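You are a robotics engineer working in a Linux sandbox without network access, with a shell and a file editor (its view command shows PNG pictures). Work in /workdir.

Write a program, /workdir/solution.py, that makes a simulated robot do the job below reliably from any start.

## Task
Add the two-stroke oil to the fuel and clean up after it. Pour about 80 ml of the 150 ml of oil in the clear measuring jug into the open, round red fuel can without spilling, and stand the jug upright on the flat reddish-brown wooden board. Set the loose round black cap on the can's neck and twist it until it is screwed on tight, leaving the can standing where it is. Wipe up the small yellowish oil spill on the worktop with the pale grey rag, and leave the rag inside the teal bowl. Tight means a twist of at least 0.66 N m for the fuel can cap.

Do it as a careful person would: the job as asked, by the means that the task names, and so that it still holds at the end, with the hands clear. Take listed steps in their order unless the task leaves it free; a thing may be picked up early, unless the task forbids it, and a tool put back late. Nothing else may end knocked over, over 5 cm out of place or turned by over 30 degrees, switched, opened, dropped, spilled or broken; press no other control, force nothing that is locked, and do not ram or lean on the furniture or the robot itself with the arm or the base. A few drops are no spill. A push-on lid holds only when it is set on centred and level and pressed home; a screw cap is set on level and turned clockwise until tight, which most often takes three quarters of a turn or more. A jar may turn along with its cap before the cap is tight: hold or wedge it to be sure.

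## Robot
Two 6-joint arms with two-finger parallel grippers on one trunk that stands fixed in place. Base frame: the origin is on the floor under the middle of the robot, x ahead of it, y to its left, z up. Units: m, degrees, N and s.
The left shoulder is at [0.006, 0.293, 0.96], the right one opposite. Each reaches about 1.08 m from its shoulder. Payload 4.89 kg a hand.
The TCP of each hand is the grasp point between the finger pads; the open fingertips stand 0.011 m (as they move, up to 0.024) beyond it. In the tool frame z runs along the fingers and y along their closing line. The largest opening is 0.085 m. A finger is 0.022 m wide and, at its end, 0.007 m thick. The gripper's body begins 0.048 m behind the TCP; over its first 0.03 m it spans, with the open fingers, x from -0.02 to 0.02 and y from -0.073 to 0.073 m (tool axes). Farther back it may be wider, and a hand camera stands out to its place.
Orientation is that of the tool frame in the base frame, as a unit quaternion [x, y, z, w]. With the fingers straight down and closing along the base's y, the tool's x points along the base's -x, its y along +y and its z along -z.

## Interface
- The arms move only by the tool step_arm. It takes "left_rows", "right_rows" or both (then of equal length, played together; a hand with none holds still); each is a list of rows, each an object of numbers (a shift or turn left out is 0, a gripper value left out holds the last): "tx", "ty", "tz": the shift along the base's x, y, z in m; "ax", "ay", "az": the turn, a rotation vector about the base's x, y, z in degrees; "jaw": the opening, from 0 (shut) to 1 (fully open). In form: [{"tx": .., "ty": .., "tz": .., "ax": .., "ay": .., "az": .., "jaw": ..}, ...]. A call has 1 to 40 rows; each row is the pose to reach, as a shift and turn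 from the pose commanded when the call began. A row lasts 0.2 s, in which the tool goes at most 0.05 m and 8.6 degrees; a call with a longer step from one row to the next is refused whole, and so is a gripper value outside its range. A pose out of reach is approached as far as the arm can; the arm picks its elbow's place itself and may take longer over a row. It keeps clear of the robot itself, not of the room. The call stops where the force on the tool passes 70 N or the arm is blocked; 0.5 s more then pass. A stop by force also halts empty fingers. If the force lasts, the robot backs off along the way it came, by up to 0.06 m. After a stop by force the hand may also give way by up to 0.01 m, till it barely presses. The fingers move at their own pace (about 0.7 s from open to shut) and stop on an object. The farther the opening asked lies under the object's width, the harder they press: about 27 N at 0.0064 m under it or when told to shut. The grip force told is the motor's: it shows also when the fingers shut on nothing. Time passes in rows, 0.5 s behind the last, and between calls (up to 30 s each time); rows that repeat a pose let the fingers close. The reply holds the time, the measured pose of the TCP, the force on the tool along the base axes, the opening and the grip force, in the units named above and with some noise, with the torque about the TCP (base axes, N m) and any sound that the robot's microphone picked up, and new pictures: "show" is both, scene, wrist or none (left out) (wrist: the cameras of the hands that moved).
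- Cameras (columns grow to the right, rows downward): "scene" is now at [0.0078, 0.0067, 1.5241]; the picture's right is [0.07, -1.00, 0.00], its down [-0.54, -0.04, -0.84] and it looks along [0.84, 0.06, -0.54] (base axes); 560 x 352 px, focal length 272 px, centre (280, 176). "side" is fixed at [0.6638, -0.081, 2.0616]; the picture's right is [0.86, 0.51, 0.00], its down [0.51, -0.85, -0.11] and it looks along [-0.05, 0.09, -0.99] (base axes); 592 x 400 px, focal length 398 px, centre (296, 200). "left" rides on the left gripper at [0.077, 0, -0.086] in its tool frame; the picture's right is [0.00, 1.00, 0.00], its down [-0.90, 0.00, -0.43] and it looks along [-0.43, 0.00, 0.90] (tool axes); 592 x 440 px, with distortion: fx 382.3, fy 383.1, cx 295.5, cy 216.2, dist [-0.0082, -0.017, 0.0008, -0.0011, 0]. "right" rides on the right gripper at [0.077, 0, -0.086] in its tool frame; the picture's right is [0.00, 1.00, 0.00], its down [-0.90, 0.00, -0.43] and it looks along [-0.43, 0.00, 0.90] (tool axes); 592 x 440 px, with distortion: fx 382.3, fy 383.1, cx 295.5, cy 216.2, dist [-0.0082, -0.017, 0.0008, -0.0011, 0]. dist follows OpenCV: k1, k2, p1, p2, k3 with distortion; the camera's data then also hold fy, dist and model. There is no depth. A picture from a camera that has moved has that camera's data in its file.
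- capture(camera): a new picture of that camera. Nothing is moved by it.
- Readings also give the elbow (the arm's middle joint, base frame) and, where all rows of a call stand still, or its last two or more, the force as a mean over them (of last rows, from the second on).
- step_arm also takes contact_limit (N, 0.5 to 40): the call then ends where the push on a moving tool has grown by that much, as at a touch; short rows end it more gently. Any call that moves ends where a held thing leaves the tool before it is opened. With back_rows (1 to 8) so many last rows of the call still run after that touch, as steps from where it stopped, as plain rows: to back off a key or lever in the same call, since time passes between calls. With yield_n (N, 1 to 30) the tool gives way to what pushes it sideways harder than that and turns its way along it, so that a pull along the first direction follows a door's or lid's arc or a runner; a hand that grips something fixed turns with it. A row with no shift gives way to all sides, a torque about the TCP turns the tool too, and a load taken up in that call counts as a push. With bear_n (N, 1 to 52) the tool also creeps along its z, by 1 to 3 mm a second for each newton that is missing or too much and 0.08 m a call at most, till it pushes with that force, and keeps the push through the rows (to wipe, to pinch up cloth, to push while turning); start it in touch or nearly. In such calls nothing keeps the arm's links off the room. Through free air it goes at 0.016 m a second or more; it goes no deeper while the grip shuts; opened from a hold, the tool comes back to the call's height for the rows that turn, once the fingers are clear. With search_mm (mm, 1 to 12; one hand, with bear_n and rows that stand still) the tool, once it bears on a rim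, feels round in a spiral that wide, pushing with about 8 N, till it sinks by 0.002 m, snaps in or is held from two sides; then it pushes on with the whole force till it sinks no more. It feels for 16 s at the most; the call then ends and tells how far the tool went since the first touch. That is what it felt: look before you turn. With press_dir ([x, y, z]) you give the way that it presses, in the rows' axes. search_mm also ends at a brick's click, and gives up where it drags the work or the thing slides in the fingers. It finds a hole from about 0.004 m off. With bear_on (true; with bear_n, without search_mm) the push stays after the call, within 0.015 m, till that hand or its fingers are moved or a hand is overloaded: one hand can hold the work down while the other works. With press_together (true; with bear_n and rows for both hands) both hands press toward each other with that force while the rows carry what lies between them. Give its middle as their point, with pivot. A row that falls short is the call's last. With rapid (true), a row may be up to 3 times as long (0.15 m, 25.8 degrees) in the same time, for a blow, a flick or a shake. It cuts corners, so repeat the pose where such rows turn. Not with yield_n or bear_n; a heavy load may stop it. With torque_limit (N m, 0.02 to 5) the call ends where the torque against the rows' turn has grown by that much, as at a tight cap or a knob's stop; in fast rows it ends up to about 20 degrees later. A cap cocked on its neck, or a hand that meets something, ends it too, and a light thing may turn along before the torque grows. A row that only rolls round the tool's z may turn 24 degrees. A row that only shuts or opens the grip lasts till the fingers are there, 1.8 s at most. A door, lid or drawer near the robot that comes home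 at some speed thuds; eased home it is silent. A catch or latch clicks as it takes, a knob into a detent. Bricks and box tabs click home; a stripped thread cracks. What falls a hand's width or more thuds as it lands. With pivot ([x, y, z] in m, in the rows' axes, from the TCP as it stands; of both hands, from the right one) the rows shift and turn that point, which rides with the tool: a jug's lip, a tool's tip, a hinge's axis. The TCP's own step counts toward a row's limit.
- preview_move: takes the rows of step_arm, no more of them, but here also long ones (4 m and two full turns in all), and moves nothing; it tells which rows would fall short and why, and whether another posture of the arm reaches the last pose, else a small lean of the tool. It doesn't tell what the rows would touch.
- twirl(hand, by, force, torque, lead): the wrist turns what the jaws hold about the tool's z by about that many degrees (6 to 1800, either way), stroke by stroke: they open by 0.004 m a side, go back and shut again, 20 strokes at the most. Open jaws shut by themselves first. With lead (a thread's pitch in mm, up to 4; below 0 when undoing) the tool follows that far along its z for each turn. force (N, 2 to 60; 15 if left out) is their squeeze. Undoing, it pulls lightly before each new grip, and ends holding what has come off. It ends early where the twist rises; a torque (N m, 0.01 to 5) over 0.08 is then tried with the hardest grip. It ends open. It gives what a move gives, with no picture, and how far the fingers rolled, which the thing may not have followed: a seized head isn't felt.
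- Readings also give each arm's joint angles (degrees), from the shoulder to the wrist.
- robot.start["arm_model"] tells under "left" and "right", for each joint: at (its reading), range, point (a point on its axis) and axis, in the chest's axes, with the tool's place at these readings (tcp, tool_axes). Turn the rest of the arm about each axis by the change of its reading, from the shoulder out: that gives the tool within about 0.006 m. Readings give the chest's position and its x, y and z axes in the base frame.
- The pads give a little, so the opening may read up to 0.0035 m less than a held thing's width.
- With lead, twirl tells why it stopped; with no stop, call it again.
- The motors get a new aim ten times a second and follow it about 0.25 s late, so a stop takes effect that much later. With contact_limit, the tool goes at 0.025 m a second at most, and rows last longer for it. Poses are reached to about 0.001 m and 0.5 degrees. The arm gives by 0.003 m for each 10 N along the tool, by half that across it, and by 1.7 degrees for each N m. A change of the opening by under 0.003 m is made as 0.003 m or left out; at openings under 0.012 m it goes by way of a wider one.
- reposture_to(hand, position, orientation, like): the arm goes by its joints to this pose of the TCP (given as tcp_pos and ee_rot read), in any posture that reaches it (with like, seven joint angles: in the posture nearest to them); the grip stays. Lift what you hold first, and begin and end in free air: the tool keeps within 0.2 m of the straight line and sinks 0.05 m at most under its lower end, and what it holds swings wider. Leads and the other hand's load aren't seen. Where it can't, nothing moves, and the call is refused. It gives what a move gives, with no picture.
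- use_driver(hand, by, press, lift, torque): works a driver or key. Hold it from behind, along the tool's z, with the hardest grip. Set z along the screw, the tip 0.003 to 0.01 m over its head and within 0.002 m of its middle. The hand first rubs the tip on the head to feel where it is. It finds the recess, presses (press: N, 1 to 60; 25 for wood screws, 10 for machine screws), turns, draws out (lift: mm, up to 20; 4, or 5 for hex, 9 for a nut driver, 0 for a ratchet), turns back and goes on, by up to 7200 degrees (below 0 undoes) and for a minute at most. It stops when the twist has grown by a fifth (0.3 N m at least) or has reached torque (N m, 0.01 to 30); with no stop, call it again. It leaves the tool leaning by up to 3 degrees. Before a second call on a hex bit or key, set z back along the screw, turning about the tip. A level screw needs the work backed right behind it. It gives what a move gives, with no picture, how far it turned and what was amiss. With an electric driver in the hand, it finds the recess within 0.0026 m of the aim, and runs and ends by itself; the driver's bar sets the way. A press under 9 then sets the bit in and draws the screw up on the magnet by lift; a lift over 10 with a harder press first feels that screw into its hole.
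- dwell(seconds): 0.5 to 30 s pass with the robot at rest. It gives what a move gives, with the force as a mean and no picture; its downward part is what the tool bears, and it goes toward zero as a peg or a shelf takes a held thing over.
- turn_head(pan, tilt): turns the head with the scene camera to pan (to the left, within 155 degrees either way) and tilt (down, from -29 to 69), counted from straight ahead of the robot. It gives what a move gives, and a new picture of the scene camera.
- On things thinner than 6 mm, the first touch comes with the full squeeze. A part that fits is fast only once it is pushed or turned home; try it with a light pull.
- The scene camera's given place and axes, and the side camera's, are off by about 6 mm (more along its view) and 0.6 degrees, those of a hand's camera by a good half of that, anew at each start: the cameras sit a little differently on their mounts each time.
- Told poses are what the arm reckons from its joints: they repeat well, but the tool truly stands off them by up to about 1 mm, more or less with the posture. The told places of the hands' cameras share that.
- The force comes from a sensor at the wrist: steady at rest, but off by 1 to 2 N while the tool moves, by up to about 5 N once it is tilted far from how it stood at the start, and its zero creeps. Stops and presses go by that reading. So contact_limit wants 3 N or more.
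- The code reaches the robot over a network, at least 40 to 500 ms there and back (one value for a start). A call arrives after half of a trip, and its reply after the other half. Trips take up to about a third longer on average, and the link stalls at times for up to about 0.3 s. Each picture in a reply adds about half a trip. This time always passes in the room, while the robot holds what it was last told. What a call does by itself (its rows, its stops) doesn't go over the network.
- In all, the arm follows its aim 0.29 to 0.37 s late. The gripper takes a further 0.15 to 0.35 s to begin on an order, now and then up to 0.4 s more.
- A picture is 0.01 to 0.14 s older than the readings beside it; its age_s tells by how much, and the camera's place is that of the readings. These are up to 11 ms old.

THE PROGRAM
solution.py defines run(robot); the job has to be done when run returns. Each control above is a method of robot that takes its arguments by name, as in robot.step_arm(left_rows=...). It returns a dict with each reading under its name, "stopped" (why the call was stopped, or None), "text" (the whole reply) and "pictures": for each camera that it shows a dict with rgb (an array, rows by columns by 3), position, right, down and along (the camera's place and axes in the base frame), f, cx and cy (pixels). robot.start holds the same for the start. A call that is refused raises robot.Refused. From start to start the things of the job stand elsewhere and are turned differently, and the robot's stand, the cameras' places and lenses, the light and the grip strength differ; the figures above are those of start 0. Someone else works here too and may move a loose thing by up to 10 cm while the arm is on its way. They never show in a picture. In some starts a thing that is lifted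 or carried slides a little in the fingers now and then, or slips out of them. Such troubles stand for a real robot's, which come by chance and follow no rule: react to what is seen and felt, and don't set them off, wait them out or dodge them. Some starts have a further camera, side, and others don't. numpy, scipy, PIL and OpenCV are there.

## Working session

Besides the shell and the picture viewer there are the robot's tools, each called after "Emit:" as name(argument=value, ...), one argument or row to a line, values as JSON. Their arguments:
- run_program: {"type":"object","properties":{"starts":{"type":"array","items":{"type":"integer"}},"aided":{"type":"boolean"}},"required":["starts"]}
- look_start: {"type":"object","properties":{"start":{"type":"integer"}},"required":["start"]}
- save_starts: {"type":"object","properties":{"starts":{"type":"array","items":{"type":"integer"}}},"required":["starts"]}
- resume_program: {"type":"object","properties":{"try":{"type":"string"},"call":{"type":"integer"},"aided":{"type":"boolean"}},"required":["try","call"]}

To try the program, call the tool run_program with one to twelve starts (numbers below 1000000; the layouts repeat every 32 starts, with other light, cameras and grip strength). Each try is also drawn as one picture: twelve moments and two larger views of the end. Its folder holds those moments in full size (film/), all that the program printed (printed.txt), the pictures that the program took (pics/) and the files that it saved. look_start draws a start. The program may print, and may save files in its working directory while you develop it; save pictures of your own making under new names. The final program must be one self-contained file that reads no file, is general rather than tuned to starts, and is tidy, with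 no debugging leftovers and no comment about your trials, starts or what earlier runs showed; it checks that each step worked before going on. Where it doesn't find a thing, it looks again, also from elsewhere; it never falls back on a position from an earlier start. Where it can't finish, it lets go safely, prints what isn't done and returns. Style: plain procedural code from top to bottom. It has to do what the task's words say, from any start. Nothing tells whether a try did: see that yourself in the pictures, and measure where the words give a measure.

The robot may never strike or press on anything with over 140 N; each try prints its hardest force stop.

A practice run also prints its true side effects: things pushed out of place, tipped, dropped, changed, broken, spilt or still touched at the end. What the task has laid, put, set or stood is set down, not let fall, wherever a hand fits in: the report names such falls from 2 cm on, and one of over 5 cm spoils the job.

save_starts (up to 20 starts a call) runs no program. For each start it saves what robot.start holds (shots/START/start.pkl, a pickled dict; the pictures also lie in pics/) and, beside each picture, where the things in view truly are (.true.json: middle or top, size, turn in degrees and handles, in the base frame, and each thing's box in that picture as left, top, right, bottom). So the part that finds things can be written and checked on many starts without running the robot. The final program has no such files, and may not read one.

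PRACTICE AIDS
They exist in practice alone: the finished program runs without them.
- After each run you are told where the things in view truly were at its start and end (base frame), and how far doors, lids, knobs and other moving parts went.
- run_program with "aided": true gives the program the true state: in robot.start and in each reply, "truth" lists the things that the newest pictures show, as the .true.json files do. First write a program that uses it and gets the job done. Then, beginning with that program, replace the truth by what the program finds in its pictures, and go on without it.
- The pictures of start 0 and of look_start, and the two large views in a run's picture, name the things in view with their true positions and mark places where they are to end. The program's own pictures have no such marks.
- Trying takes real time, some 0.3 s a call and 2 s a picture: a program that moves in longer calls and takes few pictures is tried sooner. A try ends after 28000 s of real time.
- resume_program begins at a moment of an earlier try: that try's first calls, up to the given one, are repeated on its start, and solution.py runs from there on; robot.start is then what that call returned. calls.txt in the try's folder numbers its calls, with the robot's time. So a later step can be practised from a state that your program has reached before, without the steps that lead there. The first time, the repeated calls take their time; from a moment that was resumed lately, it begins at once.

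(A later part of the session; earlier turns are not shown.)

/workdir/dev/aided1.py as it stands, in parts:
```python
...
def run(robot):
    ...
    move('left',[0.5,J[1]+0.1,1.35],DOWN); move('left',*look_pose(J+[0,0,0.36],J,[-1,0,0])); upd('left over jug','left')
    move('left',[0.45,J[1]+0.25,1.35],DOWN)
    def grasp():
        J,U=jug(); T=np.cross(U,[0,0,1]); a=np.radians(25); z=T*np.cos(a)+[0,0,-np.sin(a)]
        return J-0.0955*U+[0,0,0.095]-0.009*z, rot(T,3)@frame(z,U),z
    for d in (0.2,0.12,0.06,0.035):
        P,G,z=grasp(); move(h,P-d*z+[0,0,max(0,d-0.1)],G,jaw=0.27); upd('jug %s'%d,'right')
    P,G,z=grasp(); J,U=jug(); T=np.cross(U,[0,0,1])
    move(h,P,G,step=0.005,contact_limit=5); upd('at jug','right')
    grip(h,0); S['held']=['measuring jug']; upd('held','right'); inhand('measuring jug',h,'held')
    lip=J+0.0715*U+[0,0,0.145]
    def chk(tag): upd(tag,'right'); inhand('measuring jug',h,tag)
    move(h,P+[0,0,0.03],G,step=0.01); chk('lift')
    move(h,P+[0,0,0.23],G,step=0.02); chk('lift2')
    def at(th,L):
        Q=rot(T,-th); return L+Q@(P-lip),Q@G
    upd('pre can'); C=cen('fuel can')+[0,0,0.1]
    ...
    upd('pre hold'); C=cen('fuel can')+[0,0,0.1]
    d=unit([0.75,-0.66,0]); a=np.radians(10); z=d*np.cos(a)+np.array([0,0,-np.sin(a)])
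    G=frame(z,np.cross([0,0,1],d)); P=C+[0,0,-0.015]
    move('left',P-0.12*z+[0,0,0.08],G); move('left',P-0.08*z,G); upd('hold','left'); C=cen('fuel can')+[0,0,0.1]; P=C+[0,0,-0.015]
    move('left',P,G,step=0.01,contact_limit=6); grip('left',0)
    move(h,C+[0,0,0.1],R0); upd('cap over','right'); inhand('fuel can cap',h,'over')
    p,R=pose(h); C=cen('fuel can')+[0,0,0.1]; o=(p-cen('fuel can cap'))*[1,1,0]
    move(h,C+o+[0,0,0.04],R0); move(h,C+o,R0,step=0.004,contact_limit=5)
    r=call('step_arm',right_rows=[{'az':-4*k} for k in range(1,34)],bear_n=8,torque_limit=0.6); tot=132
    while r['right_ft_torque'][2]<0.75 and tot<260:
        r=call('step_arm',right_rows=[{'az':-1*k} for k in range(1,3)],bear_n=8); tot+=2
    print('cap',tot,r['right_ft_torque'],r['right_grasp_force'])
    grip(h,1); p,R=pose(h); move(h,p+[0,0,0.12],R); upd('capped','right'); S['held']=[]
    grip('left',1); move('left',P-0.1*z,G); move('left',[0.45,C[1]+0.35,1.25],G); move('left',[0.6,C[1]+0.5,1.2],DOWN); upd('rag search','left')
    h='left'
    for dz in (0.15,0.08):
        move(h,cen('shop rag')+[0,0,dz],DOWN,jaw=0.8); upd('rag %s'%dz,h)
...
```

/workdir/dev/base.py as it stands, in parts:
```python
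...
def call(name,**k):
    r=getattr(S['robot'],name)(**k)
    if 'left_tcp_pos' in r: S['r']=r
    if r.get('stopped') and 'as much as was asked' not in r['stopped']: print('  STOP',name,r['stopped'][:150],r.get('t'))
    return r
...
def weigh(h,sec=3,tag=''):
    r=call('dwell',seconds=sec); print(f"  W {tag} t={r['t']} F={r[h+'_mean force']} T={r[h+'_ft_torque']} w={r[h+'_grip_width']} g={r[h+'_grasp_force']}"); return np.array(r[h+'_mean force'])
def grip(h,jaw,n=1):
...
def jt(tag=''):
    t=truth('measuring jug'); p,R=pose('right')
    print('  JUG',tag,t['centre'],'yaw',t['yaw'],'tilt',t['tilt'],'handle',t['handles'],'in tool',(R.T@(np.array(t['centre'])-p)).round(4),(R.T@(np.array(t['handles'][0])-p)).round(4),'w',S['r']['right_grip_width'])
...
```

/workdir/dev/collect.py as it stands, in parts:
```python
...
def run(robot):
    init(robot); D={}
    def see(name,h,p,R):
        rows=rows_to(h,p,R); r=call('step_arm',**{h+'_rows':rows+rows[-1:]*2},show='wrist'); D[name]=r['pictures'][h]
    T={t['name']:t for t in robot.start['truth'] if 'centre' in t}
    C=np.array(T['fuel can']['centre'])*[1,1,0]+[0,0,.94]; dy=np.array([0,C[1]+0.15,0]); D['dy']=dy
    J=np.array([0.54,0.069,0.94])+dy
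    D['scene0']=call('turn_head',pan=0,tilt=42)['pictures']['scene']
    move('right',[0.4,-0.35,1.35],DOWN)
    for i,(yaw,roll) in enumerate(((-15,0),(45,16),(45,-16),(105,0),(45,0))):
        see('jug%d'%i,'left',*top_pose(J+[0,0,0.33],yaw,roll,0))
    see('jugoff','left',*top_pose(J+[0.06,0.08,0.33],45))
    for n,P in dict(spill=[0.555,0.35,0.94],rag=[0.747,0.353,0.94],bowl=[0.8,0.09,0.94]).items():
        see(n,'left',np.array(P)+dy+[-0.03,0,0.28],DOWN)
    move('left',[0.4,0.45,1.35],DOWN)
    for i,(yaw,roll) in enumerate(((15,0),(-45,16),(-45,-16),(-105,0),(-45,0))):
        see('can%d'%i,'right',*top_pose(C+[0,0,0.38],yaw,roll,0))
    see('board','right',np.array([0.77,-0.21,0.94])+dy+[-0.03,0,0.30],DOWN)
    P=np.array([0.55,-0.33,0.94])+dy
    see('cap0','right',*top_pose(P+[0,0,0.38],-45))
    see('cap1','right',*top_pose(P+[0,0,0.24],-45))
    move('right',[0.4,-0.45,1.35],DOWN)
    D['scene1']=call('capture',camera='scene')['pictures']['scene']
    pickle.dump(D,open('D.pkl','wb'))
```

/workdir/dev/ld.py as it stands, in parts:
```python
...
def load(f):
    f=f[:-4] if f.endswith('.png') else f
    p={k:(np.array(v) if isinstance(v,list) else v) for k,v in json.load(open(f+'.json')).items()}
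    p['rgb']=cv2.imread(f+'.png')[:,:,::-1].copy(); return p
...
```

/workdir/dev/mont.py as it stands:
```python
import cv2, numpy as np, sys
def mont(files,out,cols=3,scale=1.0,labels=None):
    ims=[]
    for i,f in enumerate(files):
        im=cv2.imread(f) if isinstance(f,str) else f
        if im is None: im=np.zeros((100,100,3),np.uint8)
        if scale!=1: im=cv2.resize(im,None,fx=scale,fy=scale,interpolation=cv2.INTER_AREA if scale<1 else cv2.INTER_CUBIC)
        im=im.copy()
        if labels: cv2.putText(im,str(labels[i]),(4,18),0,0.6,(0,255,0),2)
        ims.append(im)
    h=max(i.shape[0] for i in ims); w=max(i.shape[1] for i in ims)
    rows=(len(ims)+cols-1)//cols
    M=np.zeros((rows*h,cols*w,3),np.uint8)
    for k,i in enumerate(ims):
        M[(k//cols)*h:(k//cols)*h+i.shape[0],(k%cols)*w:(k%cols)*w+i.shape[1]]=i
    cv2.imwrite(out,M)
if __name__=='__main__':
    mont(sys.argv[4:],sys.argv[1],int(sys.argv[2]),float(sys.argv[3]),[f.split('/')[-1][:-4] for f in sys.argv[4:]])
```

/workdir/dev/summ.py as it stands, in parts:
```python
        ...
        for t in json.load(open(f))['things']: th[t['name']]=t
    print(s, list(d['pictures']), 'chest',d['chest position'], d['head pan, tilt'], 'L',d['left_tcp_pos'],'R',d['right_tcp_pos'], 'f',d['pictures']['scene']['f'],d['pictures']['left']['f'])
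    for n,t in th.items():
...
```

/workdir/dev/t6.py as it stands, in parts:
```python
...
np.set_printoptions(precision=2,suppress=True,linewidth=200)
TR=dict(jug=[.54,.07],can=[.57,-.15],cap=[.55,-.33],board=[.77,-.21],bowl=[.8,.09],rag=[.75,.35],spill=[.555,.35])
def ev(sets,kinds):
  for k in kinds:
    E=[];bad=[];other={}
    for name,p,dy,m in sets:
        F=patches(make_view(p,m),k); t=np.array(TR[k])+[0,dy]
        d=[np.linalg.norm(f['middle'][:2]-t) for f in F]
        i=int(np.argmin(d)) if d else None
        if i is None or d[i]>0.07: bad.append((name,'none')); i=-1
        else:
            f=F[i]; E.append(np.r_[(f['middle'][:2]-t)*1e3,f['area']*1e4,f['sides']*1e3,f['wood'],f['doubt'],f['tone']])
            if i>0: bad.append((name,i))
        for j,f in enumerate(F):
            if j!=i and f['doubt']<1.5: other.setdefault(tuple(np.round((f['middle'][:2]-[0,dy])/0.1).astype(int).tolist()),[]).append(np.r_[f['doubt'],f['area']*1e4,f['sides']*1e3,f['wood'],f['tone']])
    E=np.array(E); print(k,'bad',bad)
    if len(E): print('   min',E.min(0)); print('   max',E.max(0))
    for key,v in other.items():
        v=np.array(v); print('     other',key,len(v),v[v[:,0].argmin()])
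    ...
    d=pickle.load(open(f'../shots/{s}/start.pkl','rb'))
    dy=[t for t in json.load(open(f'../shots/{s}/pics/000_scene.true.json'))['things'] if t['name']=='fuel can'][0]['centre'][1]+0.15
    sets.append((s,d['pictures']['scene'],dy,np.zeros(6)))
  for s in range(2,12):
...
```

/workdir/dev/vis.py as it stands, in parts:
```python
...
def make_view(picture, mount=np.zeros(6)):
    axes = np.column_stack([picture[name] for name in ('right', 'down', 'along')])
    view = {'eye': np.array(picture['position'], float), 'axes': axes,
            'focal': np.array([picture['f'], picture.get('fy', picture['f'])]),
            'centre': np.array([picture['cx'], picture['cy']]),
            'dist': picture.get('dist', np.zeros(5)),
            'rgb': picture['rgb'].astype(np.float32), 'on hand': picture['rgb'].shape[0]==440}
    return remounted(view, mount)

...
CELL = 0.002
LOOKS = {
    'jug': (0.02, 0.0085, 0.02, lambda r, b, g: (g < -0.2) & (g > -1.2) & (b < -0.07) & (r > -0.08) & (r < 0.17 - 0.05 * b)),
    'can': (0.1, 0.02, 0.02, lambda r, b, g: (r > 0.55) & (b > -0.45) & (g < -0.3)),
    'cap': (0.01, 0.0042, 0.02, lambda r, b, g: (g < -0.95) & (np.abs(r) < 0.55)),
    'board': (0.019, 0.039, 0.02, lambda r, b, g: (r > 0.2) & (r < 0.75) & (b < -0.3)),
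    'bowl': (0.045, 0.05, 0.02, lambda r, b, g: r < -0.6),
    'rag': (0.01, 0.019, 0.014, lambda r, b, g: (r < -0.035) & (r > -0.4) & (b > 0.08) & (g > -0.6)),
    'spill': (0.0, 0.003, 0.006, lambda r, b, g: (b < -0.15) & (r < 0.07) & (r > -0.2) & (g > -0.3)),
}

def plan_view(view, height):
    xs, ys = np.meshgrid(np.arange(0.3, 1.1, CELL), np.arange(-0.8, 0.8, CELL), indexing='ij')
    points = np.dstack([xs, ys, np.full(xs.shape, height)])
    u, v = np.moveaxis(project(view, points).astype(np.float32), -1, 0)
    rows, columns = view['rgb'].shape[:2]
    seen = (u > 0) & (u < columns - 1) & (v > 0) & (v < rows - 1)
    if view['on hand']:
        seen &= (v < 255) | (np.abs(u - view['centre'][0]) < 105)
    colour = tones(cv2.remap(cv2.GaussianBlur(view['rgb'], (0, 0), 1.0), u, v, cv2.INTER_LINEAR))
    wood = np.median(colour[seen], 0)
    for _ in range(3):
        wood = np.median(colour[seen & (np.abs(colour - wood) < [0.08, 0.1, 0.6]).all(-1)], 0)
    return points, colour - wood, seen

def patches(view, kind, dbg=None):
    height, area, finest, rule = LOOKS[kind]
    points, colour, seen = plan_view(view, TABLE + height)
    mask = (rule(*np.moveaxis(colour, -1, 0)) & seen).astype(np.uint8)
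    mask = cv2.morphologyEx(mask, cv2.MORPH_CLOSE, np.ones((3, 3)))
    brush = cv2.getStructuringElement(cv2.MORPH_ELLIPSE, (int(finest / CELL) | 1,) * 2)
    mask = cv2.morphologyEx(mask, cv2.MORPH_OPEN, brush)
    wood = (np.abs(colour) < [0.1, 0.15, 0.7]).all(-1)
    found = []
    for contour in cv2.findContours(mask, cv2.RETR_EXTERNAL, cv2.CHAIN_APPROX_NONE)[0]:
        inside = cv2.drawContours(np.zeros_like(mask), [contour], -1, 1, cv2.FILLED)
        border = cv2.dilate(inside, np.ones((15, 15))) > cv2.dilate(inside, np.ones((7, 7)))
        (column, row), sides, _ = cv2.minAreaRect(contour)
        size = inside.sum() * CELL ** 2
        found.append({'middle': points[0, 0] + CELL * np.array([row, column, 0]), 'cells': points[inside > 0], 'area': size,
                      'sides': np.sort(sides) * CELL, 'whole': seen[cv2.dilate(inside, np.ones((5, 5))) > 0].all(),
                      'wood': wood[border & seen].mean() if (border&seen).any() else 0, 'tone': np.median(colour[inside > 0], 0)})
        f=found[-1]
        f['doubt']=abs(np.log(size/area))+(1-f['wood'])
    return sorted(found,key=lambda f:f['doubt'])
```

```bash
cd /workdir/dev; python3 - <<'EOF'
s=open('vis.py').read()
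a=s.index("LOOKS = {"); b=s.index("def plan_view")
s=s[:a]+'''LOOKS = {
    'jug': (0.02, (0.1, 0.1), 0.02, lambda r, b, g: (g < -0.2) & (g > -1.2) & (b < -0.06) & (r > -0.08) & (r < 0.13 - 0.05 * b)),
    'can': (0.11, (0.12, 0.15), 0.02, lambda r, b, g: (r > 0.45) & (b > -0.45) & (b < 0.45)),
    'cap': (0.01, (0.066, 0.072), 0.02, lambda r, b, g: (g < -0.95) & (np.abs(r) < 0.55)),
    'board': (0.019, (0.15, 0.26), 0.02, lambda r, b, g: (r > 0.2) & (r < 0.7) & (b < -0.3)),
    'bowl': (0.045, (0.25, 0.25), 0.02, lambda r, b, g: r < -0.6),
    'rag': (0.01, (0.14, 0.15), 0.014, lambda r, b, g: (r < -0.035) & (r > -0.4) & (b > 0.08) & (g > -0.6)),
    'spill': (0.0, (0.055, 0.07), 0.006, lambda r, b, g: (b < -0.15) & (r < 0.06) & (r > -0.2) & (g > -0.35)),
}

'''+s[b:]
s=s.replace("height, area, finest, rule = LOOKS[kind]","height, usual, finest, rule = LOOKS[kind]")
s=s.replace("f['doubt']=abs(np.log(size/area))+(1-f['wood'])","f['doubt']=np.abs(np.log((f['sides']+CELL)/usual)).sum()+2*np.linalg.norm(f['middle'][:2]-[.62,0])")
open('vis.py','w').write(s)
s=open('t6.py').read()
s=s.replace("f['doubt']<1.5","f['doubt']<(F[i]['doubt']+0.4 if i>=0 else 3)").replace("spill=[.555,.35]","spill=[.555,.37]").replace("d[i]>0.07","d[i]>0.1")
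open('t6.py','w').write(s)
EOF
python3 t6.py
cat > t7.py <<'EOF'
from t6 import *
M=pickle.load(open('mounts.pkl','rb')); DD={s:pickle.load(open(f'../runs/012_start{s}/D.pkl','rb')) for s in range(2,12)}
for k,names,h in [('jug',['jug4','jug0'],'left'),('jug',['jugoff'],'left'),('can',['can4','can0'],'right'),('can',['cap0'],'right'),('cap',['cap0','cap1','can4'],'right'),('board',['board'],'right'),('bowl',['bowl'],'left'),('rag',['rag','spill'],'left'),('spill',['spill'],'left')]:
    print(names); ev([((s,n),D[n],D['dy'][1],M[s][h]) for s,D in DD.items() for n in names],[k])
EOF
python3 t7.py
```

```text
jug bad [(11, 6)]
   min [-16.97 -19.45  12.24  32.    46.     0.76   0.18   0.03  -0.25  -0.52]
   max [ 21.05  30.    87.04 108.   110.67   1.     2.05   0.07  -0.08  -0.37]
     other (10, -1) 4 [ 0.76 76.   96.   96.    0.69  0.13 -0.52 -0.27]
     other (6, 0) 1 [ 0.99 33.48 48.56 83.41  0.91  0.03 -0.1  -0.44]
     other (9, -1) 1 [  1.07  56.56  73.4  115.56   0.38   0.06  -0.09  -0.39]
     other (8, -1) 1 [ 1.39 26.68 52.   62.    0.41  0.02 -0.07 -0.47]
     other (10, -2) 1 [  1.47  53.08  66.   114.     1.     0.08  -0.22  -0.36]
     other (8, 7) 1 [  1.6   72.56  97.35 111.78   1.     0.05  -0.12  -0.38]
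     other (9, 5) 1 [ 2.29 25.   35.62 82.68  0.81  0.03 -0.15 -0.6 ]
     other (7, 0) 1 [  0.77  59.96  66.   118.     0.41   0.04  -0.09  -0.48]
can bad []
   min [  0.98 -33.39  84.04  52.49 196.2    0.     0.9    1.24  -0.21  -1.35]
   max [ 64.95   9.76 223.32 117.57 288.5    0.26   1.61   1.45  -0.08  -1.13]
cap bad [(2, 1)]
   min [-10.2  -17.    36.28  58.24  73.78   1.     0.61   0.06  -0.15  -2.1 ]
   max [17.54 21.12 45.96 65.29 84.31  1.    0.96  0.32  0.35 -1.6 ]
     other (7, -1) 1 [ 0.95 21.76 42.   58.    0.19  0.44 -1.14 -1.  ]
     other (9, -1) 3 [ 1.12 23.76 40.95 71.11  0.36  0.39 -0.2  -1.11]
     other (8, -1) 1 [ 1.07 17.   38.   56.    0.06  0.46 -1.15 -0.99]
board bad [(0, 2), (4, 1), (5, 1), (9, 2), (10, 1), (13, 1), (15, 1), (17, 1), (20, 'none'), (21, 1), (23, 1), (24, 1), (27, 2), (28, 1), (29, 1), (31, 1), ('a4', 2), ('b4', 2), ('a5', 1), ('b5', 1), ('b7', 2), ('a9', 1), ('b9', 1), ('a11', 1), ('b11', 1)]
   min [-26.37 -99.    69.96  72.   150.77   0.38   1.06   0.38  -1.06  -0.9 ]
   max [ 14.25  86.47 185.88 122.   178.65   0.63   1.84   0.43  -0.66  -0.67]
     other (8, -1) 28 [  1.18 103.04  96.19 172.41   0.28   0.38  -0.97  -0.81]
     other (10, 2) 24 [  1.58 109.48 117.93 157.2    0.6    0.67  -0.91  -0.83]
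     other (8, -3) 4 [  1.39 154.28 100.6  166.93   0.62   0.39  -0.8   -0.69]
     other (7, -1) 3 [  1.19 100.96  95.13 169.03   0.39   0.41  -1.03  -0.87]
     other (7, -3) 1 [  1.84 109.44  70.97 164.24   0.56   0.39  -0.72  -0.72]
     other (8, -4) 1 [ 2.54 65.84 74.   98.    0.69  0.22 -0.44 -0.46]
bowl bad []
   min [-18.6   -9.78 425.48 234.37 238.     0.41   0.42  -2.2    0.31  -0.57]
   max [ 40.52  17.99 543.2  254.04 283.58   0.59   0.63  -1.92   0.34  -0.44]
rag bad [(3, 1), (6, 1), (9, 1), (20, 1), (24, 1), (28, 1), ('a3', 1), ('b3', 1), ('a6', 1), ('b6', 1), ('a9', 1), ('b9', 1), ('a11', 1), ('b11', 1)]
   min [-19.   -13.62 183.6  141.05 146.     1.     0.74  -0.08   0.14  -0.09]
   max [ 31.    21.   212.72 156.   162.11   1.     1.12  -0.07   0.17  -0.  ]
     other (7, 1) 29 [  0.42  74.2  110.01 151.33   0.67  -0.08   0.11  -0.23]
spill bad []
   min [-20.59 -13.18  28.96  50.    67.04   1.     0.71   0.01  -0.4   -0.21]
   max [22.   20.   36.32 58.19 78.    1.    1.07  0.02 -0.29 -0.13]
['jug4', 'jug0']
jug bad []
   min [-16.25  -1.5   81.76 100.   100.     1.     0.22   0.05  -1.84  -0.59]
   max [  1.5   10.17 153.8  133.21 147.85   1.     1.11   0.12  -0.53  -0.45]
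     other (7, -1) 1 [  0.87  37.92  50.15 110.91   0.41   0.09  -0.15  -0.41]
     other (7, 1) 1 [  1.21  45.44  52.68 143.48   0.67  -0.01  -0.1   -0.37]
['jugoff']
jug bad []
   min [ -6.11  -5.84  76.8   91.73 100.     1.     0.24   0.11  -1.82  -0.55]
   max [  6.94   3.5   90.36 102.11 119.15   1.     0.49   0.12  -1.64  -0.48]
     other (7, -1) 1 [  0.32  55.16  99.33 116.15   0.57   0.09  -0.12  -0.45]
     other (7, 0) 1 [  0.64  36.72  64.   108.     0.61   0.08  -0.11  -0.43]
['can4', 'can0']
can bad []
   min [-45.2   -7.41  20.28  31.97  82.16   0.37   0.99   0.61  -0.22  -1.04]
   max [ 44.98  21.49  42.84  67.41 123.18   0.61   2.16   0.97  -0.05  -0.64]
     other (5, -2) 1 [  1.54  33.48  50.51 112.97   0.6    0.83  -0.08  -0.76]
     other (6, -1) 1 [  1.63  32.16  46.33 106.55   0.37   0.72  -0.13  -1.17]
     other (6, -2) 2 [  1.55  28.8   43.67 100.72   0.4    0.64  -0.11  -0.95]
['cap0']
can bad [((2, 'cap0'), 1), ((3, 'cap0'), 'none'), ((5, 'cap0'), 'none'), ((7, 'cap0'), 1), ((8, 'cap0'), 1), ((9, 'cap0'), 1)]
   min [-49.   -12.     3.56  19.8   19.8    0.     2.42   0.98  -0.28  -3.16]
   max [24.   59.   16.28 31.3  66.48  0.26  4.01  1.48  0.22 -1.28]
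     other (6, -1) 5 [ 2.69 11.24 33.94 39.6   0.    1.27  0.19 -3.24]
['cap0', 'cap1', 'can4']
cap bad [((2, 'can4'), 'none'), ((3, 'can4'), 'none'), ((4, 'can4'), 'none'), ((5, 'cap0'), 1), ((5, 'can4'), 'none'), ((6, 'can4'), 'none'), ((7, 'can4'), 'none'), ((8, 'can4'), 'none'), ((9, 'cap0'), 1), ((9, 'can4'), 'none'), ((10, 'can4'), 'none'), ((11, 'can4'), 'none')]
   min [ 0.   -1.   37.16 64.   66.47  0.87  0.48  0.24 -0.26 -2.28]
   max [ 3.    1.5  39.4  68.   72.    1.    0.84  0.43  0.15 -2.02]
     other (7, -1) 6 [ 0.66 26.84 47.56 65.27  0.07  0.43 -1.27 -1.04]
     other (6, -2) 4 [ 0.95 77.04 96.17 97.58  0.    0.26 -0.16 -1.8 ]
     other (4, -1) 6 [ 0.69 29.76 60.   66.    0.63  0.21 -0.82 -1.99]
     other (6, -1) 6 [ 0.9  79.88 98.99 98.99  0.    0.23 -0.26 -1.75]
     other (3, -2) 5 [  1.81  67.04  84.   186.     0.36   0.23  -0.53  -2.12]
     other (3, -1) 1 [ 0.69 30.12 60.   66.    0.62  0.21 -0.73 -2.03]
['board']
board bad []
   min [ -6.    -0.   389.76 154.   254.     0.72   0.47   0.38  -1.02  -0.71]
   max [  1.     2.   399.24 164.   258.     0.85   0.66   0.4   -0.79  -0.64]
['bowl']
bowl bad []
   min [ -2.94  -1.   480.36 241.42 253.14   0.83   0.42  -2.41   0.33  -0.52]
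   max [  5.     2.   518.24 254.56 255.97   0.94   0.58  -2.26   0.37  -0.44]
['rag', 'spill']
rag bad []
   min [ -4.    -3.   186.28 138.   138.     0.92   0.65  -0.08   0.15  -0.08]
   max [ -1.     1.   196.   140.   148.     1.     0.99  -0.07   0.17  -0.  ]
['spill']
spill bad []
   min [-7.3  -0.41 32.24 53.84 70.88  1.    0.72  0.   -0.39 -0.17]
   max [-4.81  4.   33.76 54.94 72.53  1.    1.03  0.01 -0.3  -0.13]
```

```bash
cd /workdir/runs; python3 /workdir/dev/mont.py /workdir/dev/m.png 4 0.55 010_start5/pics/123_left.png 010_start5/pics/131_scene.png 010_start5/pics/133_left.png 010_start5/pics/138_left.png $(ls 010_start7/pics/*_left.png | tail -1) $(ls 010_start11/pics/*_left.png | tail -1) 010_start5/pics/076_right.png 010_start5/pics/105_right.png
```

```text
(no output)
```

View /workdir/dev/m.png

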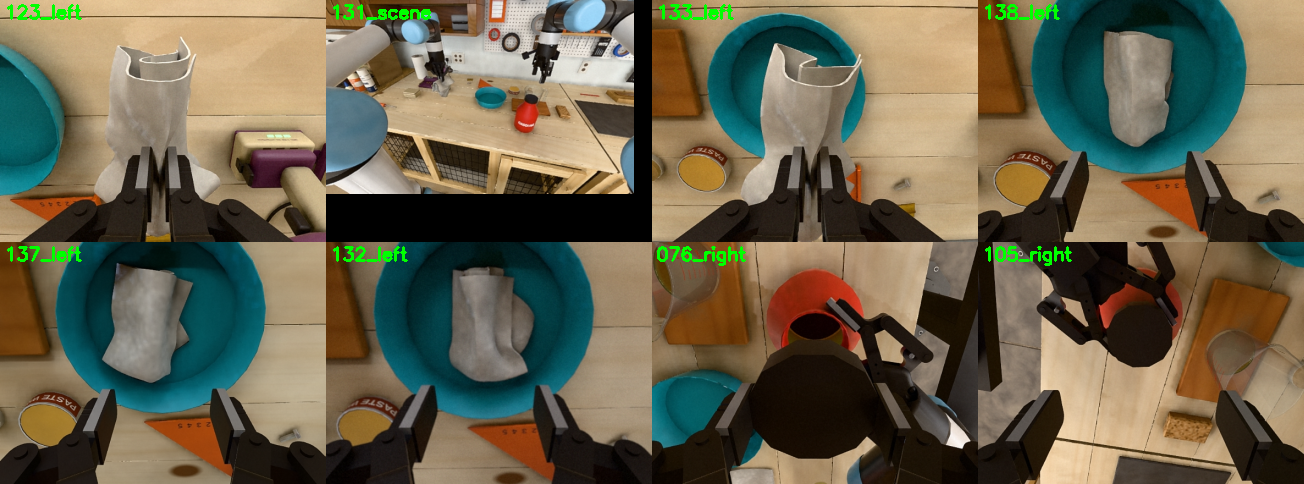

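```bash
cd /workdir/runs; for d in 009_start* 010_start*; do echo "$d: $(grep -h -E 'SLID|STOP' $d/printed.txt | sed 's/measuring //; s/fuel can //' | cut -c1-130 | tr '\n' '|')"; done; cat > /workdir/dev/vol.py <<'EOF'
import numpy as np
def V(th,r0=0.0471,k=0.077,h0=0.004,H=0.145,lip=None):
    h=np.linspace(h0,H,400); r=r0+k*h; L=(r0+k*H) if lip is None else lip
    u=np.clip((L+(H-h)/np.tan(np.radians(th))*-1)/r,-1,1)
    return np.trapezoid(r*r*(np.arccos(u)-u*np.sqrt(1-u*u)),h)*1e6
if __name__=='__main__':
  for name,kw in dict(frustum={},cyl=dict(r0=0.052,k=0),cyl58=dict(r0=0.058,k=0),lip=dict(lip=0.066)).items(): print(name,[(t,round(V(t,**kw))) for t in (60,65,68,70,72,74,76,78,80,85)])
EOF
python3 /workdir/dev/vol.py
```

```text
009_start1: SLID 54 jug [0.0242 0.0793 0.0192] [0.0271 0.0785 0.0213] -93.0 53 0.0097 t 32.5|SLID above board jug [0.027  0.0799 0.0207] [0.0293 0.0791 0.0218] -77.0 8 0.0097 t 53.8|  STOP step_arm stopped in row 8 (right hand): the force on the tool changed by as much as was asked; the commanded pose now lies |  STOP step_arm stopped in row 6 (right hand): the force on the tool changed by as much as was asked; the commanded pose now lies |  STOP step_arm stopped in row 9 (left hand): the force on the tool changed by as much as was asked; the commanded pose now lies o|  STOP step_arm stopped in row 3 (left hand): the force on the tool changed by as much as was asked; the commanded pose now lies o|
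009_start2: SLID over jug [0.0231 0.0803 0.0207] [0.0259 0.0799 0.0214] -92.0 0 0.0097 t 24.4|  STOP step_arm stopped in row 12 (right hand): the force on the tool changed by as much as was asked; the commanded pose now lies|  STOP step_arm stopped in row 6 (right hand): the force on the tool changed by as much as was asked; the commanded pose now lies |  STOP step_arm stopped in row 8 (left hand): the force on the tool changed by as much as was asked; the commanded pose now lies o|  STOP step_arm stopped in row 3 (left hand): the force on the tool changed by as much as was asked; the commanded pose now lies o|
009_start3:   STOP step_arm stopped in row 14 (right hand): the force on the tool changed by as much as was asked; the commanded pose now lies|  STOP step_arm stopped in row 6 (right hand): the force on the tool changed by as much as was asked; the commanded pose now lies |  STOP step_arm stopped in row 8 (left hand): the force on the tool changed by as much as was asked; the commanded pose now lies o|  STOP step_arm stopped in row 4 (left hand): the force on the tool changed by as much as was asked; the commanded pose now lies o|
009_start4:   STOP step_arm stopped in row 14 (right hand): the force on the tool changed by as much as was asked; the commanded pose now lies|  STOP step_arm stopped in row 6 (right hand): the force on the tool changed by as much as was asked; the commanded pose now lies |  STOP step_arm stopped in row 9 (left hand): the force on the tool changed by as much as was asked; the commanded pose now lies o|  STOP step_arm stopped in row 4 (left hand): the force on the tool changed by as much as was asked; the commanded pose now lies o|
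010_start10: 
010_start11: SLID lift2 jug [0.0231 0.081  0.0208] [0.0293 0.0806 0.0212] -92.0 5 0.0101 t 20.9|
010_start12: SLID over jug [0.0248 0.0803 0.0193] [0.0303 0.0795 0.0202] -92.0 5 0.0096 t 25.7|SLID up cap [-0.      0.0009  0.0134] [0.0001 0.0011 0.0169] -90.0 0 0.0655 t 79.6|  STOP step_arm stopped in row 33 (right hand): the torque grew by the amount asked; the commanded pose is now the measured one 10|
010_start5: 
010_start6: SLID up cap [-0.      0.0003  0.0124] [ 0.0003 -0.0003  0.0182] -90.0 0 0.0655 t 81.3|
010_start7: 
010_start8:   STOP step_arm stopped in row 33 (right hand): the torque grew by the amount asked; the commanded pose is now the measured one 12|
010_start9: SLID low jug [0.0252 0.0795 0.0205] [0.0304 0.0795 0.0213] -77.0 7 0.01 t 61.7|  STOP step_arm stopped in row 3 (right hand): the held thing left the tool; the commanded pose is now the measured one 95.9|SLID over cap [0.0003 0.0005 0.014 ] [0.1793 0.0196 0.2897] -90.0 0 0.0 t 105.1|
frustum [(60, 371), (65, 268), (68, 211), (70, 177), (72, 144), (74, 113), (76, 86), (78, 60), (80, 38), (85, 1)]
cyl [(60, 454), (65, 347), (68, 287), (70, 250), (72, 214), (74, 180), (76, 148), (78, 118), (80, 90), (85, 32)]
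cyl58 [(60, 494), (65, 374), (68, 309), (70, 267), (72, 229), (74, 192), (76, 157), (78, 125), (80, 96), (85, 34)]
lip [(60, 284), (65, 186), (68, 136), (70, 105), (72, 78), (74, 54), (76, 33), (78, 17), (80, 5), (85, 0)]
```

```bash
cd /workdir/dev; cat > main.py <<'EOF'
"""Pours the oil into the fuel can, stands the jug on the board, caps the can and wipes up the spill.

The head camera finds the things roughly. The hand cameras measure them from above, after each has
calibrated its own mount. Lengths are in metres, volumes in millilitres.
"""
from types import SimpleNamespace

import cv2
import numpy as np
from scipy.ndimage import gaussian_filter1d, map_coordinates
from scipy.optimize import brentq, least_squares
from scipy.spatial.transform import Rotation

X, Y, Z = np.eye(3)
SIDE = {'left': 1, 'right': -1}
SHOULDER_Y = 0.293
BENCH_HEIGHT = 0.94                     # a first guess; the hand cameras measure it
CLEAR = 0.3                             # the hands travel this far above the worktop
TOOL_DOWN = np.diag([-1.0, 1.0, -1.0])
CAMERA_PLACE = np.array([0.077, 0.0, -0.086])
CAMERA_TILT = 25.5

POUR_ML, POUR_SHORT_ML, POUR_OVER_ML = 80.0, 7.0, 15.0
CAP_TIGHT, CAP_AIM = 0.72, 0.88         # N m: the least twist accepted, and the twist aimed at
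TRIES = 5

# Shapes of the things. The jug's own axes: x toward the spout, z up, origin under its floor.
JUG_RIM, JUG_HEIGHT, JUG_SPOUT = 0.06, 0.145, 0.0117
JUG_BORE, JUG_FLARE, JUG_FLOOR = 0.0471, 0.077, 0.0052
JUG_LIP = np.array([JUG_RIM + JUG_SPOUT, 0.0, JUG_HEIGHT])
JUG_HANDLE = np.array([-0.0962, 0.0, 0.095])
JUG_SPOUT_LEAD = 1.0                    # degrees by which the spout pours sooner than a plain rim
HANDLE_JAW = 0.27
CAN_BODY, CAN_SHOULDER, CAN_THROAT, CAN_NECK, CAN_HEIGHT = 0.0596, 0.13, 0.0272, 0.18, 0.2
CAP_FLAT, CAP_HEIGHT = 0.033, 0.02
BOARD_HEIGHT, BOWL_RIM = 0.019, 0.125

# For each thing: the height at which it shows, its sides, by how much they may differ, the finest
# detail that counts, and a rule on its redness r, blueness b and brightness g against the worktop.
LOOKS = {
    'jug': (0.02, (0.1, 0.1), 1.0, 0.02,
            lambda r, b, g: (g < -0.15) & (g > -1.2) & (b < -0.06) & (r > -0.08) & (r < 0.13 - 0.05 * b)),
    'can': (0.11, (0.12, 0.15), 1.0, 0.008, lambda r, b, g: (r > 0.35) & (np.abs(b) < 0.1 + 0.3 * r)),
    'cap': (0.01, (0.066, 0.072), 0.5, 0.014,
            lambda r, b, g: (g < -0.95) & (np.abs(r) < 0.6) & (np.abs(b) < 0.65)),
    'board': (BOARD_HEIGHT, (0.15, 0.26), 0.35, 0.02, lambda r, b, g: (r > 0.2) & (r < 0.62) & (b < -0.3)),
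    'bowl': (0.045, (0.25, 0.25), 0.35, 0.02, lambda r, b, g: r < -0.6),
    'rag': (0.01, (0.13, 0.15), 1.3, 0.014,
            lambda r, b, g: (r < -0.035) & (r > -0.4) & (b > 0.08) & (g > -0.9)),
    'spill': (0.0, (0.055, 0.07), 1.2, 0.006,
              lambda r, b, g: (b < -0.15) & (r < 0.06) & (r > -0.2) & (g > -0.35)),
}
EYE_HEIGHT = {'jug': 0.33, 'can': 0.38, 'cap': 0.24}
CELL = 0.002
ANGLES = np.radians(np.arange(-180, 180, 3.0))


class Setback(Exception):
    """A step did not work out."""


# ---------------------------------------------------------------- geometry

def unit(vector):
    return vector / np.linalg.norm(vector, axis=-1, keepdims=True)


def turn(axis, degrees):
    return Rotation.from_rotvec(unit(axis) * degrees, degrees=True).as_matrix()


def spin_between(first, second):
    return Rotation.from_matrix(second @ first.T).as_rotvec(degrees=True)


def axes_from(z_axis, y_hint):
    z_axis = unit(z_axis)
    x_axis = unit(np.cross(y_hint, z_axis))
    return np.column_stack([x_axis, np.cross(z_axis, x_axis), z_axis])


def ways(angles):
    return np.stack([np.cos(angles), np.sin(angles), 0 * angles], -1)


def apart(first, second):
    """Distance seen from above."""
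    return np.linalg.norm(first[..., :2] - second[..., :2], axis=-1)


def from_shoulder(hand, place):
    return (place - SIDE[hand] * SHOULDER_Y * Y) * (X + Y)


# ---------------------------------------------------------------- moving

def command(job, name, **arguments):
    reply = getattr(job.robot, name)(**arguments)
    if 'left_tcp_pos' in reply:
        job.reading = reply
    return reply


def pose(job, hand):
    return np.array(job.reading[hand + '_tcp_pos']), Rotation.from_quat(job.reading[hand + '_ee_rot']).as_matrix()


def play(job, hand, rows, **options):
    """Plays the rows; tells whether a limit that was asked for ended them."""
    stopped = command(job, 'step_arm', **{hand + '_rows': rows}, **options)['stopped']
    if stopped and 'left the tool' in stopped:
        raise Setback(f'the {job.load.pop(hand, "load")} slipped out of the fingers')
    if stopped and not {'contact_limit', 'torque_limit'} & set(options):
        raise Setback(f'the {hand} hand was stopped on its way')
    return bool(stopped)


def move(job, hand, *stations, step=0.035, swing=7.0, jaw=None, rest=0, **options):
    """Goes through the poses in even steps; tells whether a limit that was asked for ended the move."""
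    while stations:
        origin, origin_axes = place, axes = pose(job, hand)
        path = []
        for goal, goal_axes in stations:
            spin = spin_between(axes, goal_axes)
            count = int(max(np.linalg.norm(goal - place) / step, np.linalg.norm(spin) / swing) * 0.999) + 1
            path += [(place + share * (goal - place), Rotation.from_rotvec(share * spin, degrees=True).as_matrix() @ axes)
                     for share in np.arange(1, count + 1) / count]
            place, axes = goal, goal_axes
        path += path[-1:] * rest
        rows = [dict(zip(('tx', 'ty', 'tz', 'ax', 'ay', 'az'), np.r_[p - origin, spin_between(origin_axes, a)].tolist()))
                for p, a in path[:40]]
        if play(job, hand, rows if jaw is None else [dict(row, jaw=jaw) for row in rows], **options):
            return True
        stations, rest = path[40:], 0
    return False


def shift(job, hand, by, **options):
    place, axes = pose(job, hand)
    return move(job, hand, (place + by, axes), **options)


def travel(job, hand, goal, goal_axes, **options):
    """Goes to a pose; a longer way leads over the things on the worktop."""
    place, axes = pose(job, hand)
    stations = [(goal, goal_axes)]
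    if apart(place, goal) > 0.1:
        above, over = (p + max(0.0, job.bench + CLEAR - p[2]) * Z for p in (place, goal))
        halfway = [((above + over) / 2, TOOL_DOWN)] if np.linalg.norm(spin_between(axes, goal_axes)) > 120 else []
        stations = [(above, axes)] + halfway + [(over, goal_axes)] + stations
    move(job, hand, *stations, **options)


def feel(job, hand, goal, goal_axes, force):
    """Moves slowly until the hand touches something; tells whether it did."""
    return move(job, hand, (goal, goal_axes), step=0.003, contact_limit=force)


def grip(job, hand, jaw):
    play(job, hand, [{'jaw': jaw}])
    return job.reading[hand + '_grip_width']


def park(job, hand):
    travel(job, hand, np.array([0.4, SIDE[hand] * 0.45, job.bench + 0.4]), TOOL_DOWN)


# ---------------------------------------------------------------- pictures

def remounted(view, mount):
    """The view with its camera shifted and turned a little on its mount."""
    return dict(view, eye=view['eye'] + view['axes'] @ mount[:3],
                axes=view['axes'] @ Rotation.from_rotvec(mount[3:]).as_matrix())


def capture(job, camera):
    picture = command(job, 'capture', camera=camera)['pictures'][camera]
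    view = {'camera': camera, 'rgb': picture['rgb'].astype(np.float32), 'eye': np.array(picture['position']),
            'axes': np.column_stack([picture['right'], picture['down'], picture['along']]),
            'focal': np.array([picture['f'], picture.get('fy', picture['f'])]),
            'centre': np.array([picture['cx'], picture['cy']]), 'lens': picture.get('dist', np.zeros(5))}
    return remounted(view, job.mount.get(camera, np.zeros(6)))


def aim(job, hand, eye, target, heading=0.0):
    """Brings the hand's camera to the eye point, looking at the target."""
    axes = axes_from(target - eye, turn(Z, heading) @ Y) @ turn(Y, CAMERA_TILT)
    travel(job, hand, eye - axes @ CAMERA_PLACE, axes, rest=1)


def look_toward(job, hand, place):
    """A picture of the place from high up, a little on the shoulder's side of it."""
    outward = from_shoulder(hand, place)
    back = max(0.11, np.linalg.norm(outward) - 0.66)
    eye = place * (X + Y) - back * unit(outward) + (job.bench + 0.41) * Z
    aim(job, hand, eye, place + 0.04 * X)
    return capture(job, hand)


def look_down(job, hand, kind, place, swing=0.0, aside=0.0):
    """A picture from straight above the thing that stands at the place."""
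    heading = SIDE[hand] * (45 + swing)
    aim(job, hand, place + EYE_HEIGHT[kind] * Z, place + aside * turn(Z, heading) @ Y, heading)
    return capture(job, hand)


def project(view, points):
    local = (points - view['eye']) @ view['axes']
    depth = np.maximum(local[..., 2], 1e-3)
    x, y = local[..., 0] / depth, local[..., 1] / depth
    k1, k2, p1, p2, k3 = view['lens']
    r2 = np.minimum(x * x + y * y, 2.0)
    gain = 1 + r2 * (k1 + r2 * (k2 + r2 * k3))
    u = x * gain + 2 * p1 * x * y + p2 * (r2 + 2 * x * x)
    v = y * gain + 2 * p2 * x * y + p1 * (r2 + 2 * y * y)
    return np.stack([u, v], -1) * view['focal'] + view['centre']


def sample(image, pixels, order=1):
    return map_coordinates(image, [pixels[..., 1], pixels[..., 0]], order=order, mode='nearest')


def channel(rgb, name):
    red, green, blue = np.moveaxis(rgb, -1, 0)
    return {'light': np.log(green + 6), 'redness': np.log((red + 6) / (green + 6)),
            'blueness': np.log((blue + 6) / (green + 6)), 'red': red / 100, 'blue': blue / 100,
            'not red': (green - red) / 100}[name]


# ---------------------------------------------------------------- finding things by their colour

def plan(view, height):
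    """The picture laid on a level grid: its points, their colour against the worktop, and which are seen."""
    xs, ys = np.meshgrid(np.arange(0.3, 1.1, CELL), np.arange(-0.8, 0.8, CELL), indexing='ij')
    points = np.dstack([xs, ys, np.full(xs.shape, height)])
    u, v = np.moveaxis(project(view, points).astype(np.float32), -1, 0)
    rows, columns = view['rgb'].shape[:2]
    seen = (u > 0) & (u < columns - 1) & (v > 0) & (v < rows - 1)
    if view['camera'] != 'scene':
        seen &= (v < 255) | (np.abs(u - view['centre'][0]) < 105)
    rgb = cv2.remap(cv2.GaussianBlur(view['rgb'], (0, 0), 1.0), u, v, cv2.INTER_LINEAR)
    colour = np.dstack([channel(rgb, name) for name in ('redness', 'blueness', 'light')])
    wood = np.median(colour[seen], 0)
    for _ in range(3):
        alike = seen & (np.abs(colour - wood) < [0.08, 0.1, 0.6]).all(-1)
        wood = np.median(colour[alike], 0) if alike.any() else wood
    return points, colour - wood, seen


def patches(job, view, kind, near):
    """The patches in the picture that have the thing's colour, the likeliest first."""
    height, usual, leeway, finest, rule = LOOKS[kind]
    points, colour, seen = plan(view, job.bench + height)
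    mask = (rule(*np.moveaxis(colour, -1, 0)) & seen).astype(np.uint8)
    mask = cv2.morphologyEx(mask, cv2.MORPH_CLOSE, np.ones((3, 3)))
    brush = cv2.getStructuringElement(cv2.MORPH_ELLIPSE, (int(finest / CELL) | 1,) * 2)
    mask = cv2.morphologyEx(mask, cv2.MORPH_OPEN, brush)
    bare = (np.abs(colour) < [0.1, 0.15, 0.7]).all(-1) & seen
    found = []
    for contour in cv2.findContours(mask, cv2.RETR_EXTERNAL, cv2.CHAIN_APPROX_NONE)[0]:
        inside = cv2.drawContours(np.zeros_like(mask), [contour], -1, 1, cv2.FILLED)
        around = cv2.dilate(inside, np.ones((15, 15))) > cv2.dilate(inside, np.ones((7, 7)))
        (column, row), sides, _ = cv2.minAreaRect(contour)
        middle = points[0, 0] + np.array([row * CELL, column * CELL, -height])
        misfit = np.abs(np.log((np.sort(sides) + 1) * CELL / usual)).sum()
        found.append({'middle': middle, 'cells': points[inside > 0], 'fits': misfit < leeway,
                      'doubt': misfit + 1.5 * apart(middle, near) - bare[around].mean()})
    return sorted(found, key=lambda patch: patch['doubt'])


def guesses(job, hand, kind):
    """Places to look for the thing: where it was last seen, what the head sees, then across the worktop."""
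    if kind in job.place:
        yield job.place[kind]
    ahead = 0.6 * X + job.bench * Z
    for pan in (0, 30, -30):
        if kind in job.place or pan:
            park(job, hand)
        if abs(job.reading['head pan, tilt'][0] - pan) + abs(job.reading['head pan, tilt'][1] - 40) > 2:
            command(job, 'turn_head', pan=pan, tilt=40)
        for patch in patches(job, capture(job, 'scene'), kind, job.place.get(kind, ahead))[:2]:
            yield patch['middle']
    for across in (0.0, 0.3, -0.25):
        yield ahead + 0.05 * X + SIDE[hand] * across * Y


def sight(job, hand, kind, place):
    """Looks for the thing near the place with the hand's camera; gives its patch or None."""
    for _ in range(3):
        found = patches(job, look_toward(job, hand, place), kind, place)
        if not found:
            break
        if apart(found[0]['middle'], place) < 0.05:
            return found[0] if found[0]['fits'] else None
        place = found[0]['middle']
    return None


def find(job, hand, kind):
    for place in guesses(job, hand, kind):
        patch = sight(job, hand, kind, place)
        if patch:
            job.place[kind] = patch['middle']
            return patch
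    raise Setback(f'the {kind} is not to be seen')


# ---------------------------------------------------------------- measuring things by their outlines
# A thing is an array: x, y, z of its foot, its turn; for the jug also its lean about x and y, and the oil level.

def jug_axes(jug):
    return Rotation.from_rotvec([jug[4], jug[5], 0]).as_matrix() @ turn(Z, np.degrees(jug[3]))


def jug_rim(angles):
    return JUG_RIM + JUG_SPOUT * np.exp(-(angles / 0.312) ** 2)


def outlines(kind, thing):
    """The thing's outlines as seen from above, each with the channel that rises outward across it."""
    ring = ways(ANGLES)
    if kind == 'can':
        return [(thing[:3] + CAN_BODY * ring + CAN_SHOULDER * Z, 'not red'),
                (thing[:3] + CAN_THROAT * ring + CAN_NECK * Z, 'redness')]
    if kind == 'cap':
        radii = CAP_FLAT / np.cos((ANGLES + np.pi / 12) % (np.pi / 6) - np.pi / 12)
        return [(thing[:3] + radii[:, None] * ways(ANGLES + thing[3]) + CAP_HEIGHT * Z, 'red')]
    axes = jug_axes(thing)
    rise = ring @ axes[2]
    heights = ((thing[6] * axes[2, 2] - JUG_BORE * rise) / (axes[2, 2] + JUG_FLARE * rise))[:, None]
    rim = jug_rim(ANGLES)[:, None] * ring + JUG_HEIGHT * Z
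    oil = (JUG_BORE + JUG_FLARE * heights) * ring + heights * Z
    return [(thing[:3] + rim @ axes.T, 'light'), (thing[:3] + oil @ axes.T, 'blue')]


def trace(view, points, name, reach):
    """The steepest rise within reach (pixels) of each point, and the outline's normal there (zero if none)."""
    pixels = project(view, points)
    along = unit(np.roll(pixels, -1, 0) - np.roll(pixels, 1, 0))
    normals = np.column_stack([-along[:, 1], along[:, 0]])
    offsets = np.arange(-reach - 3, reach + 3.01, 0.1)
    profiles = sample(channel(view['rgb'], name), pixels[:, None] + offsets[:, None] * normals[:, None], 3)
    profiles = gaussian_filter1d(profiles, 0.6, axis=0, mode='wrap')
    slopes = gaussian_filter1d(profiles, 6, axis=1, order=1)[:, 30:-30]
    best = slopes.argmax(1)
    sound = (best > 0) & (best < slopes.shape[1] - 1) & (slopes.max(1) > 0.0012)
    return pixels + offsets[30 + best, None] * normals, normals * sound[:, None]


def fit(views, kind, guess, spread, reaches, mount_spread=np.full(6, 1e-7)):
    """Fits the thing and the camera's mount to the views; also gives the share of each outline that was met."""
    start, spread = np.r_[guess, np.zeros(6)], np.r_[spread, mount_spread]
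    steps = np.zeros(len(start))

    def curves(steps):
        values = start + steps * spread
        shapes = outlines(kind, values[:-6])
        return [(remounted(view, values[-6:]), points, name) for view in views for points, name in shapes]

    def misses(steps):
        return np.array([((project(view, points) - found) * normals).sum(1)
                         for (view, points, _), (found, normals) in zip(curves(steps), edges)])

    def costs(steps):
        scaled = misses(steps).ravel() / (0.15 * reach + 0.15)
        return np.r_[0.3 * np.sign(scaled) * np.sqrt(np.log1p(scaled ** 2)), steps]

    for reach in reaches:
        edges = [trace(*curve, reach) for curve in curves(steps)]
        steps = least_squares(costs, steps, x_scale='jac', max_nfev=25).x
    met = (np.abs(misses(steps)) < 1.2) & np.array([normals.any(1) for _, normals in edges])
    values = start + steps * spread
    return values[:-6], values[-6:], met.mean(1).reshape(len(views), -1)


def rim_contrast(view, middles, rim):
    """How well the picture shows the two faint steps of the clear rim along these points."""
    light = cv2.GaussianBlur(channel(view['rgb'], 'light'), (0, 0), 1.0)
    a, b, c, d = (sample(light, project(view, middles + rim + by * unit(rim))) for by in (0.001, -0.001, -0.002, -0.0036))
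    return (np.clip(a - b, -0.1, 0.15) + np.clip(c - d, -0.1, 0.1)).mean(-1)


def guess_jug(view, place):
    """Searches near the place for the rim, and round the rim for the spout."""
    middle = place + JUG_HEIGHT * Z
    for across, step in ((17, 0.0015), (3, 0.0005)):
        shifts = np.arange(-across, across + 1) * step
        grid = middle + np.stack(np.meshgrid(shifts, shifts, np.arange(-5, 6) * 2 * step), -1).reshape(-1, 3)
        middle = grid[rim_contrast(view, grid[:, None], JUG_RIM * ways(ANGLES[::3])).argmax()]
    arc = np.linspace(-0.36, 0.36, 25)
    arcs = ways(ANGLES[:, None] + arc)
    spouts = rim_contrast(view, middle, arcs * jug_rim(arc)[:, None]) - rim_contrast(view, middle, arcs * JUG_RIM)
    return np.r_[middle - JUG_HEIGHT * Z, ANGLES[spouts.argmax()], 0.0, 0.0, 0.02]


def good_fit(kind, met):
    return met.max() > 0.5 if kind == 'can' else met.min() > 0.5


def fit_near(view, kind, place):
    """The thing near the place in a picture from above, or None."""
    if kind == 'jug':
        jug = guess_jug(view, place)
        jug = fit([view], kind, jug, [0.01, 0.01, 1e-7, 1e-7, 0.1, 0.1, 0.01], (1.5,))[0]
        thing, _, met = fit([view], kind, jug, [0.01, 0.01, 0.01, 0.1, 0.1, 0.1, 0.01], (3, 1.5, 1.5))
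    elif kind == 'can':
        thing, _, met = fit([view], kind, place, [0.02, 0.02, 0.003], (20, 8, 3, 2))
    else:
        fits = [fit([view], kind, np.r_[place, phase], [0.02, 0.02, 0.003, 0.2], (25, 8, 3, 2)) for phase in (0, 0.26)]
        thing, _, met = max(fits, key=lambda result: result[2].min())
    return thing if good_fit(kind, met) else None


def calibrate(job, hand, kind, thing):
    """Finds the camera's mount and the worktop's height from views of one thing with the hand turned."""
    views = [look_down(job, hand, kind, thing[:3], swing, aside)
             for swing, aside in ((-60, 0), (0, 0.095), (0, -0.095), (60, 0), (0, 0))]
    spread = np.array([0.01, 0.01, 0.02, 0.1, 1e-7, 1e-7, 0.01])[:len(thing)]
    thing = np.where(spread > 1e-6, thing, 0.0)
    thing, mount, met = fit(views, kind, thing, spread, (20, 8, 3, 1.5, 1.5), [0.003, 0.003, 0.005] + [0.006] * 3)
    if met.min() < 0.4:
        raise Setback(f'the views of the {kind} do not agree')
    job.mount[hand], job.bench = mount, thing[2]
    return thing


def centre_on(job, hand, kind, place):
    """Brings the camera straight above the thing near the place and measures it; None if it is not there."""
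    for _ in range(3):
        thing = fit_near(look_down(job, hand, kind, place), kind, place)
        if thing is None or apart(thing, place) < 0.008:
            return thing
        place = np.r_[thing[:2], place[2]]
    return None


def measure(job, hand, kind):
    thing = centre_on(job, hand, kind, job.place[kind]) if kind in job.place else None
    places = guesses(job, hand, kind)
    while thing is None:
        place = next(places, None)
        if place is None:
            raise Setback(f'the {kind} is not to be seen')
        patch = sight(job, hand, kind, place)
        thing = centre_on(job, hand, kind, patch['middle']) if patch else None
    job.place[kind] = thing[:3]
    if hand not in job.mount:
        thing = calibrate(job, hand, kind, thing)
        job.place[kind] = thing[:3]
    return thing

EOF
```

```text
(no output)
```

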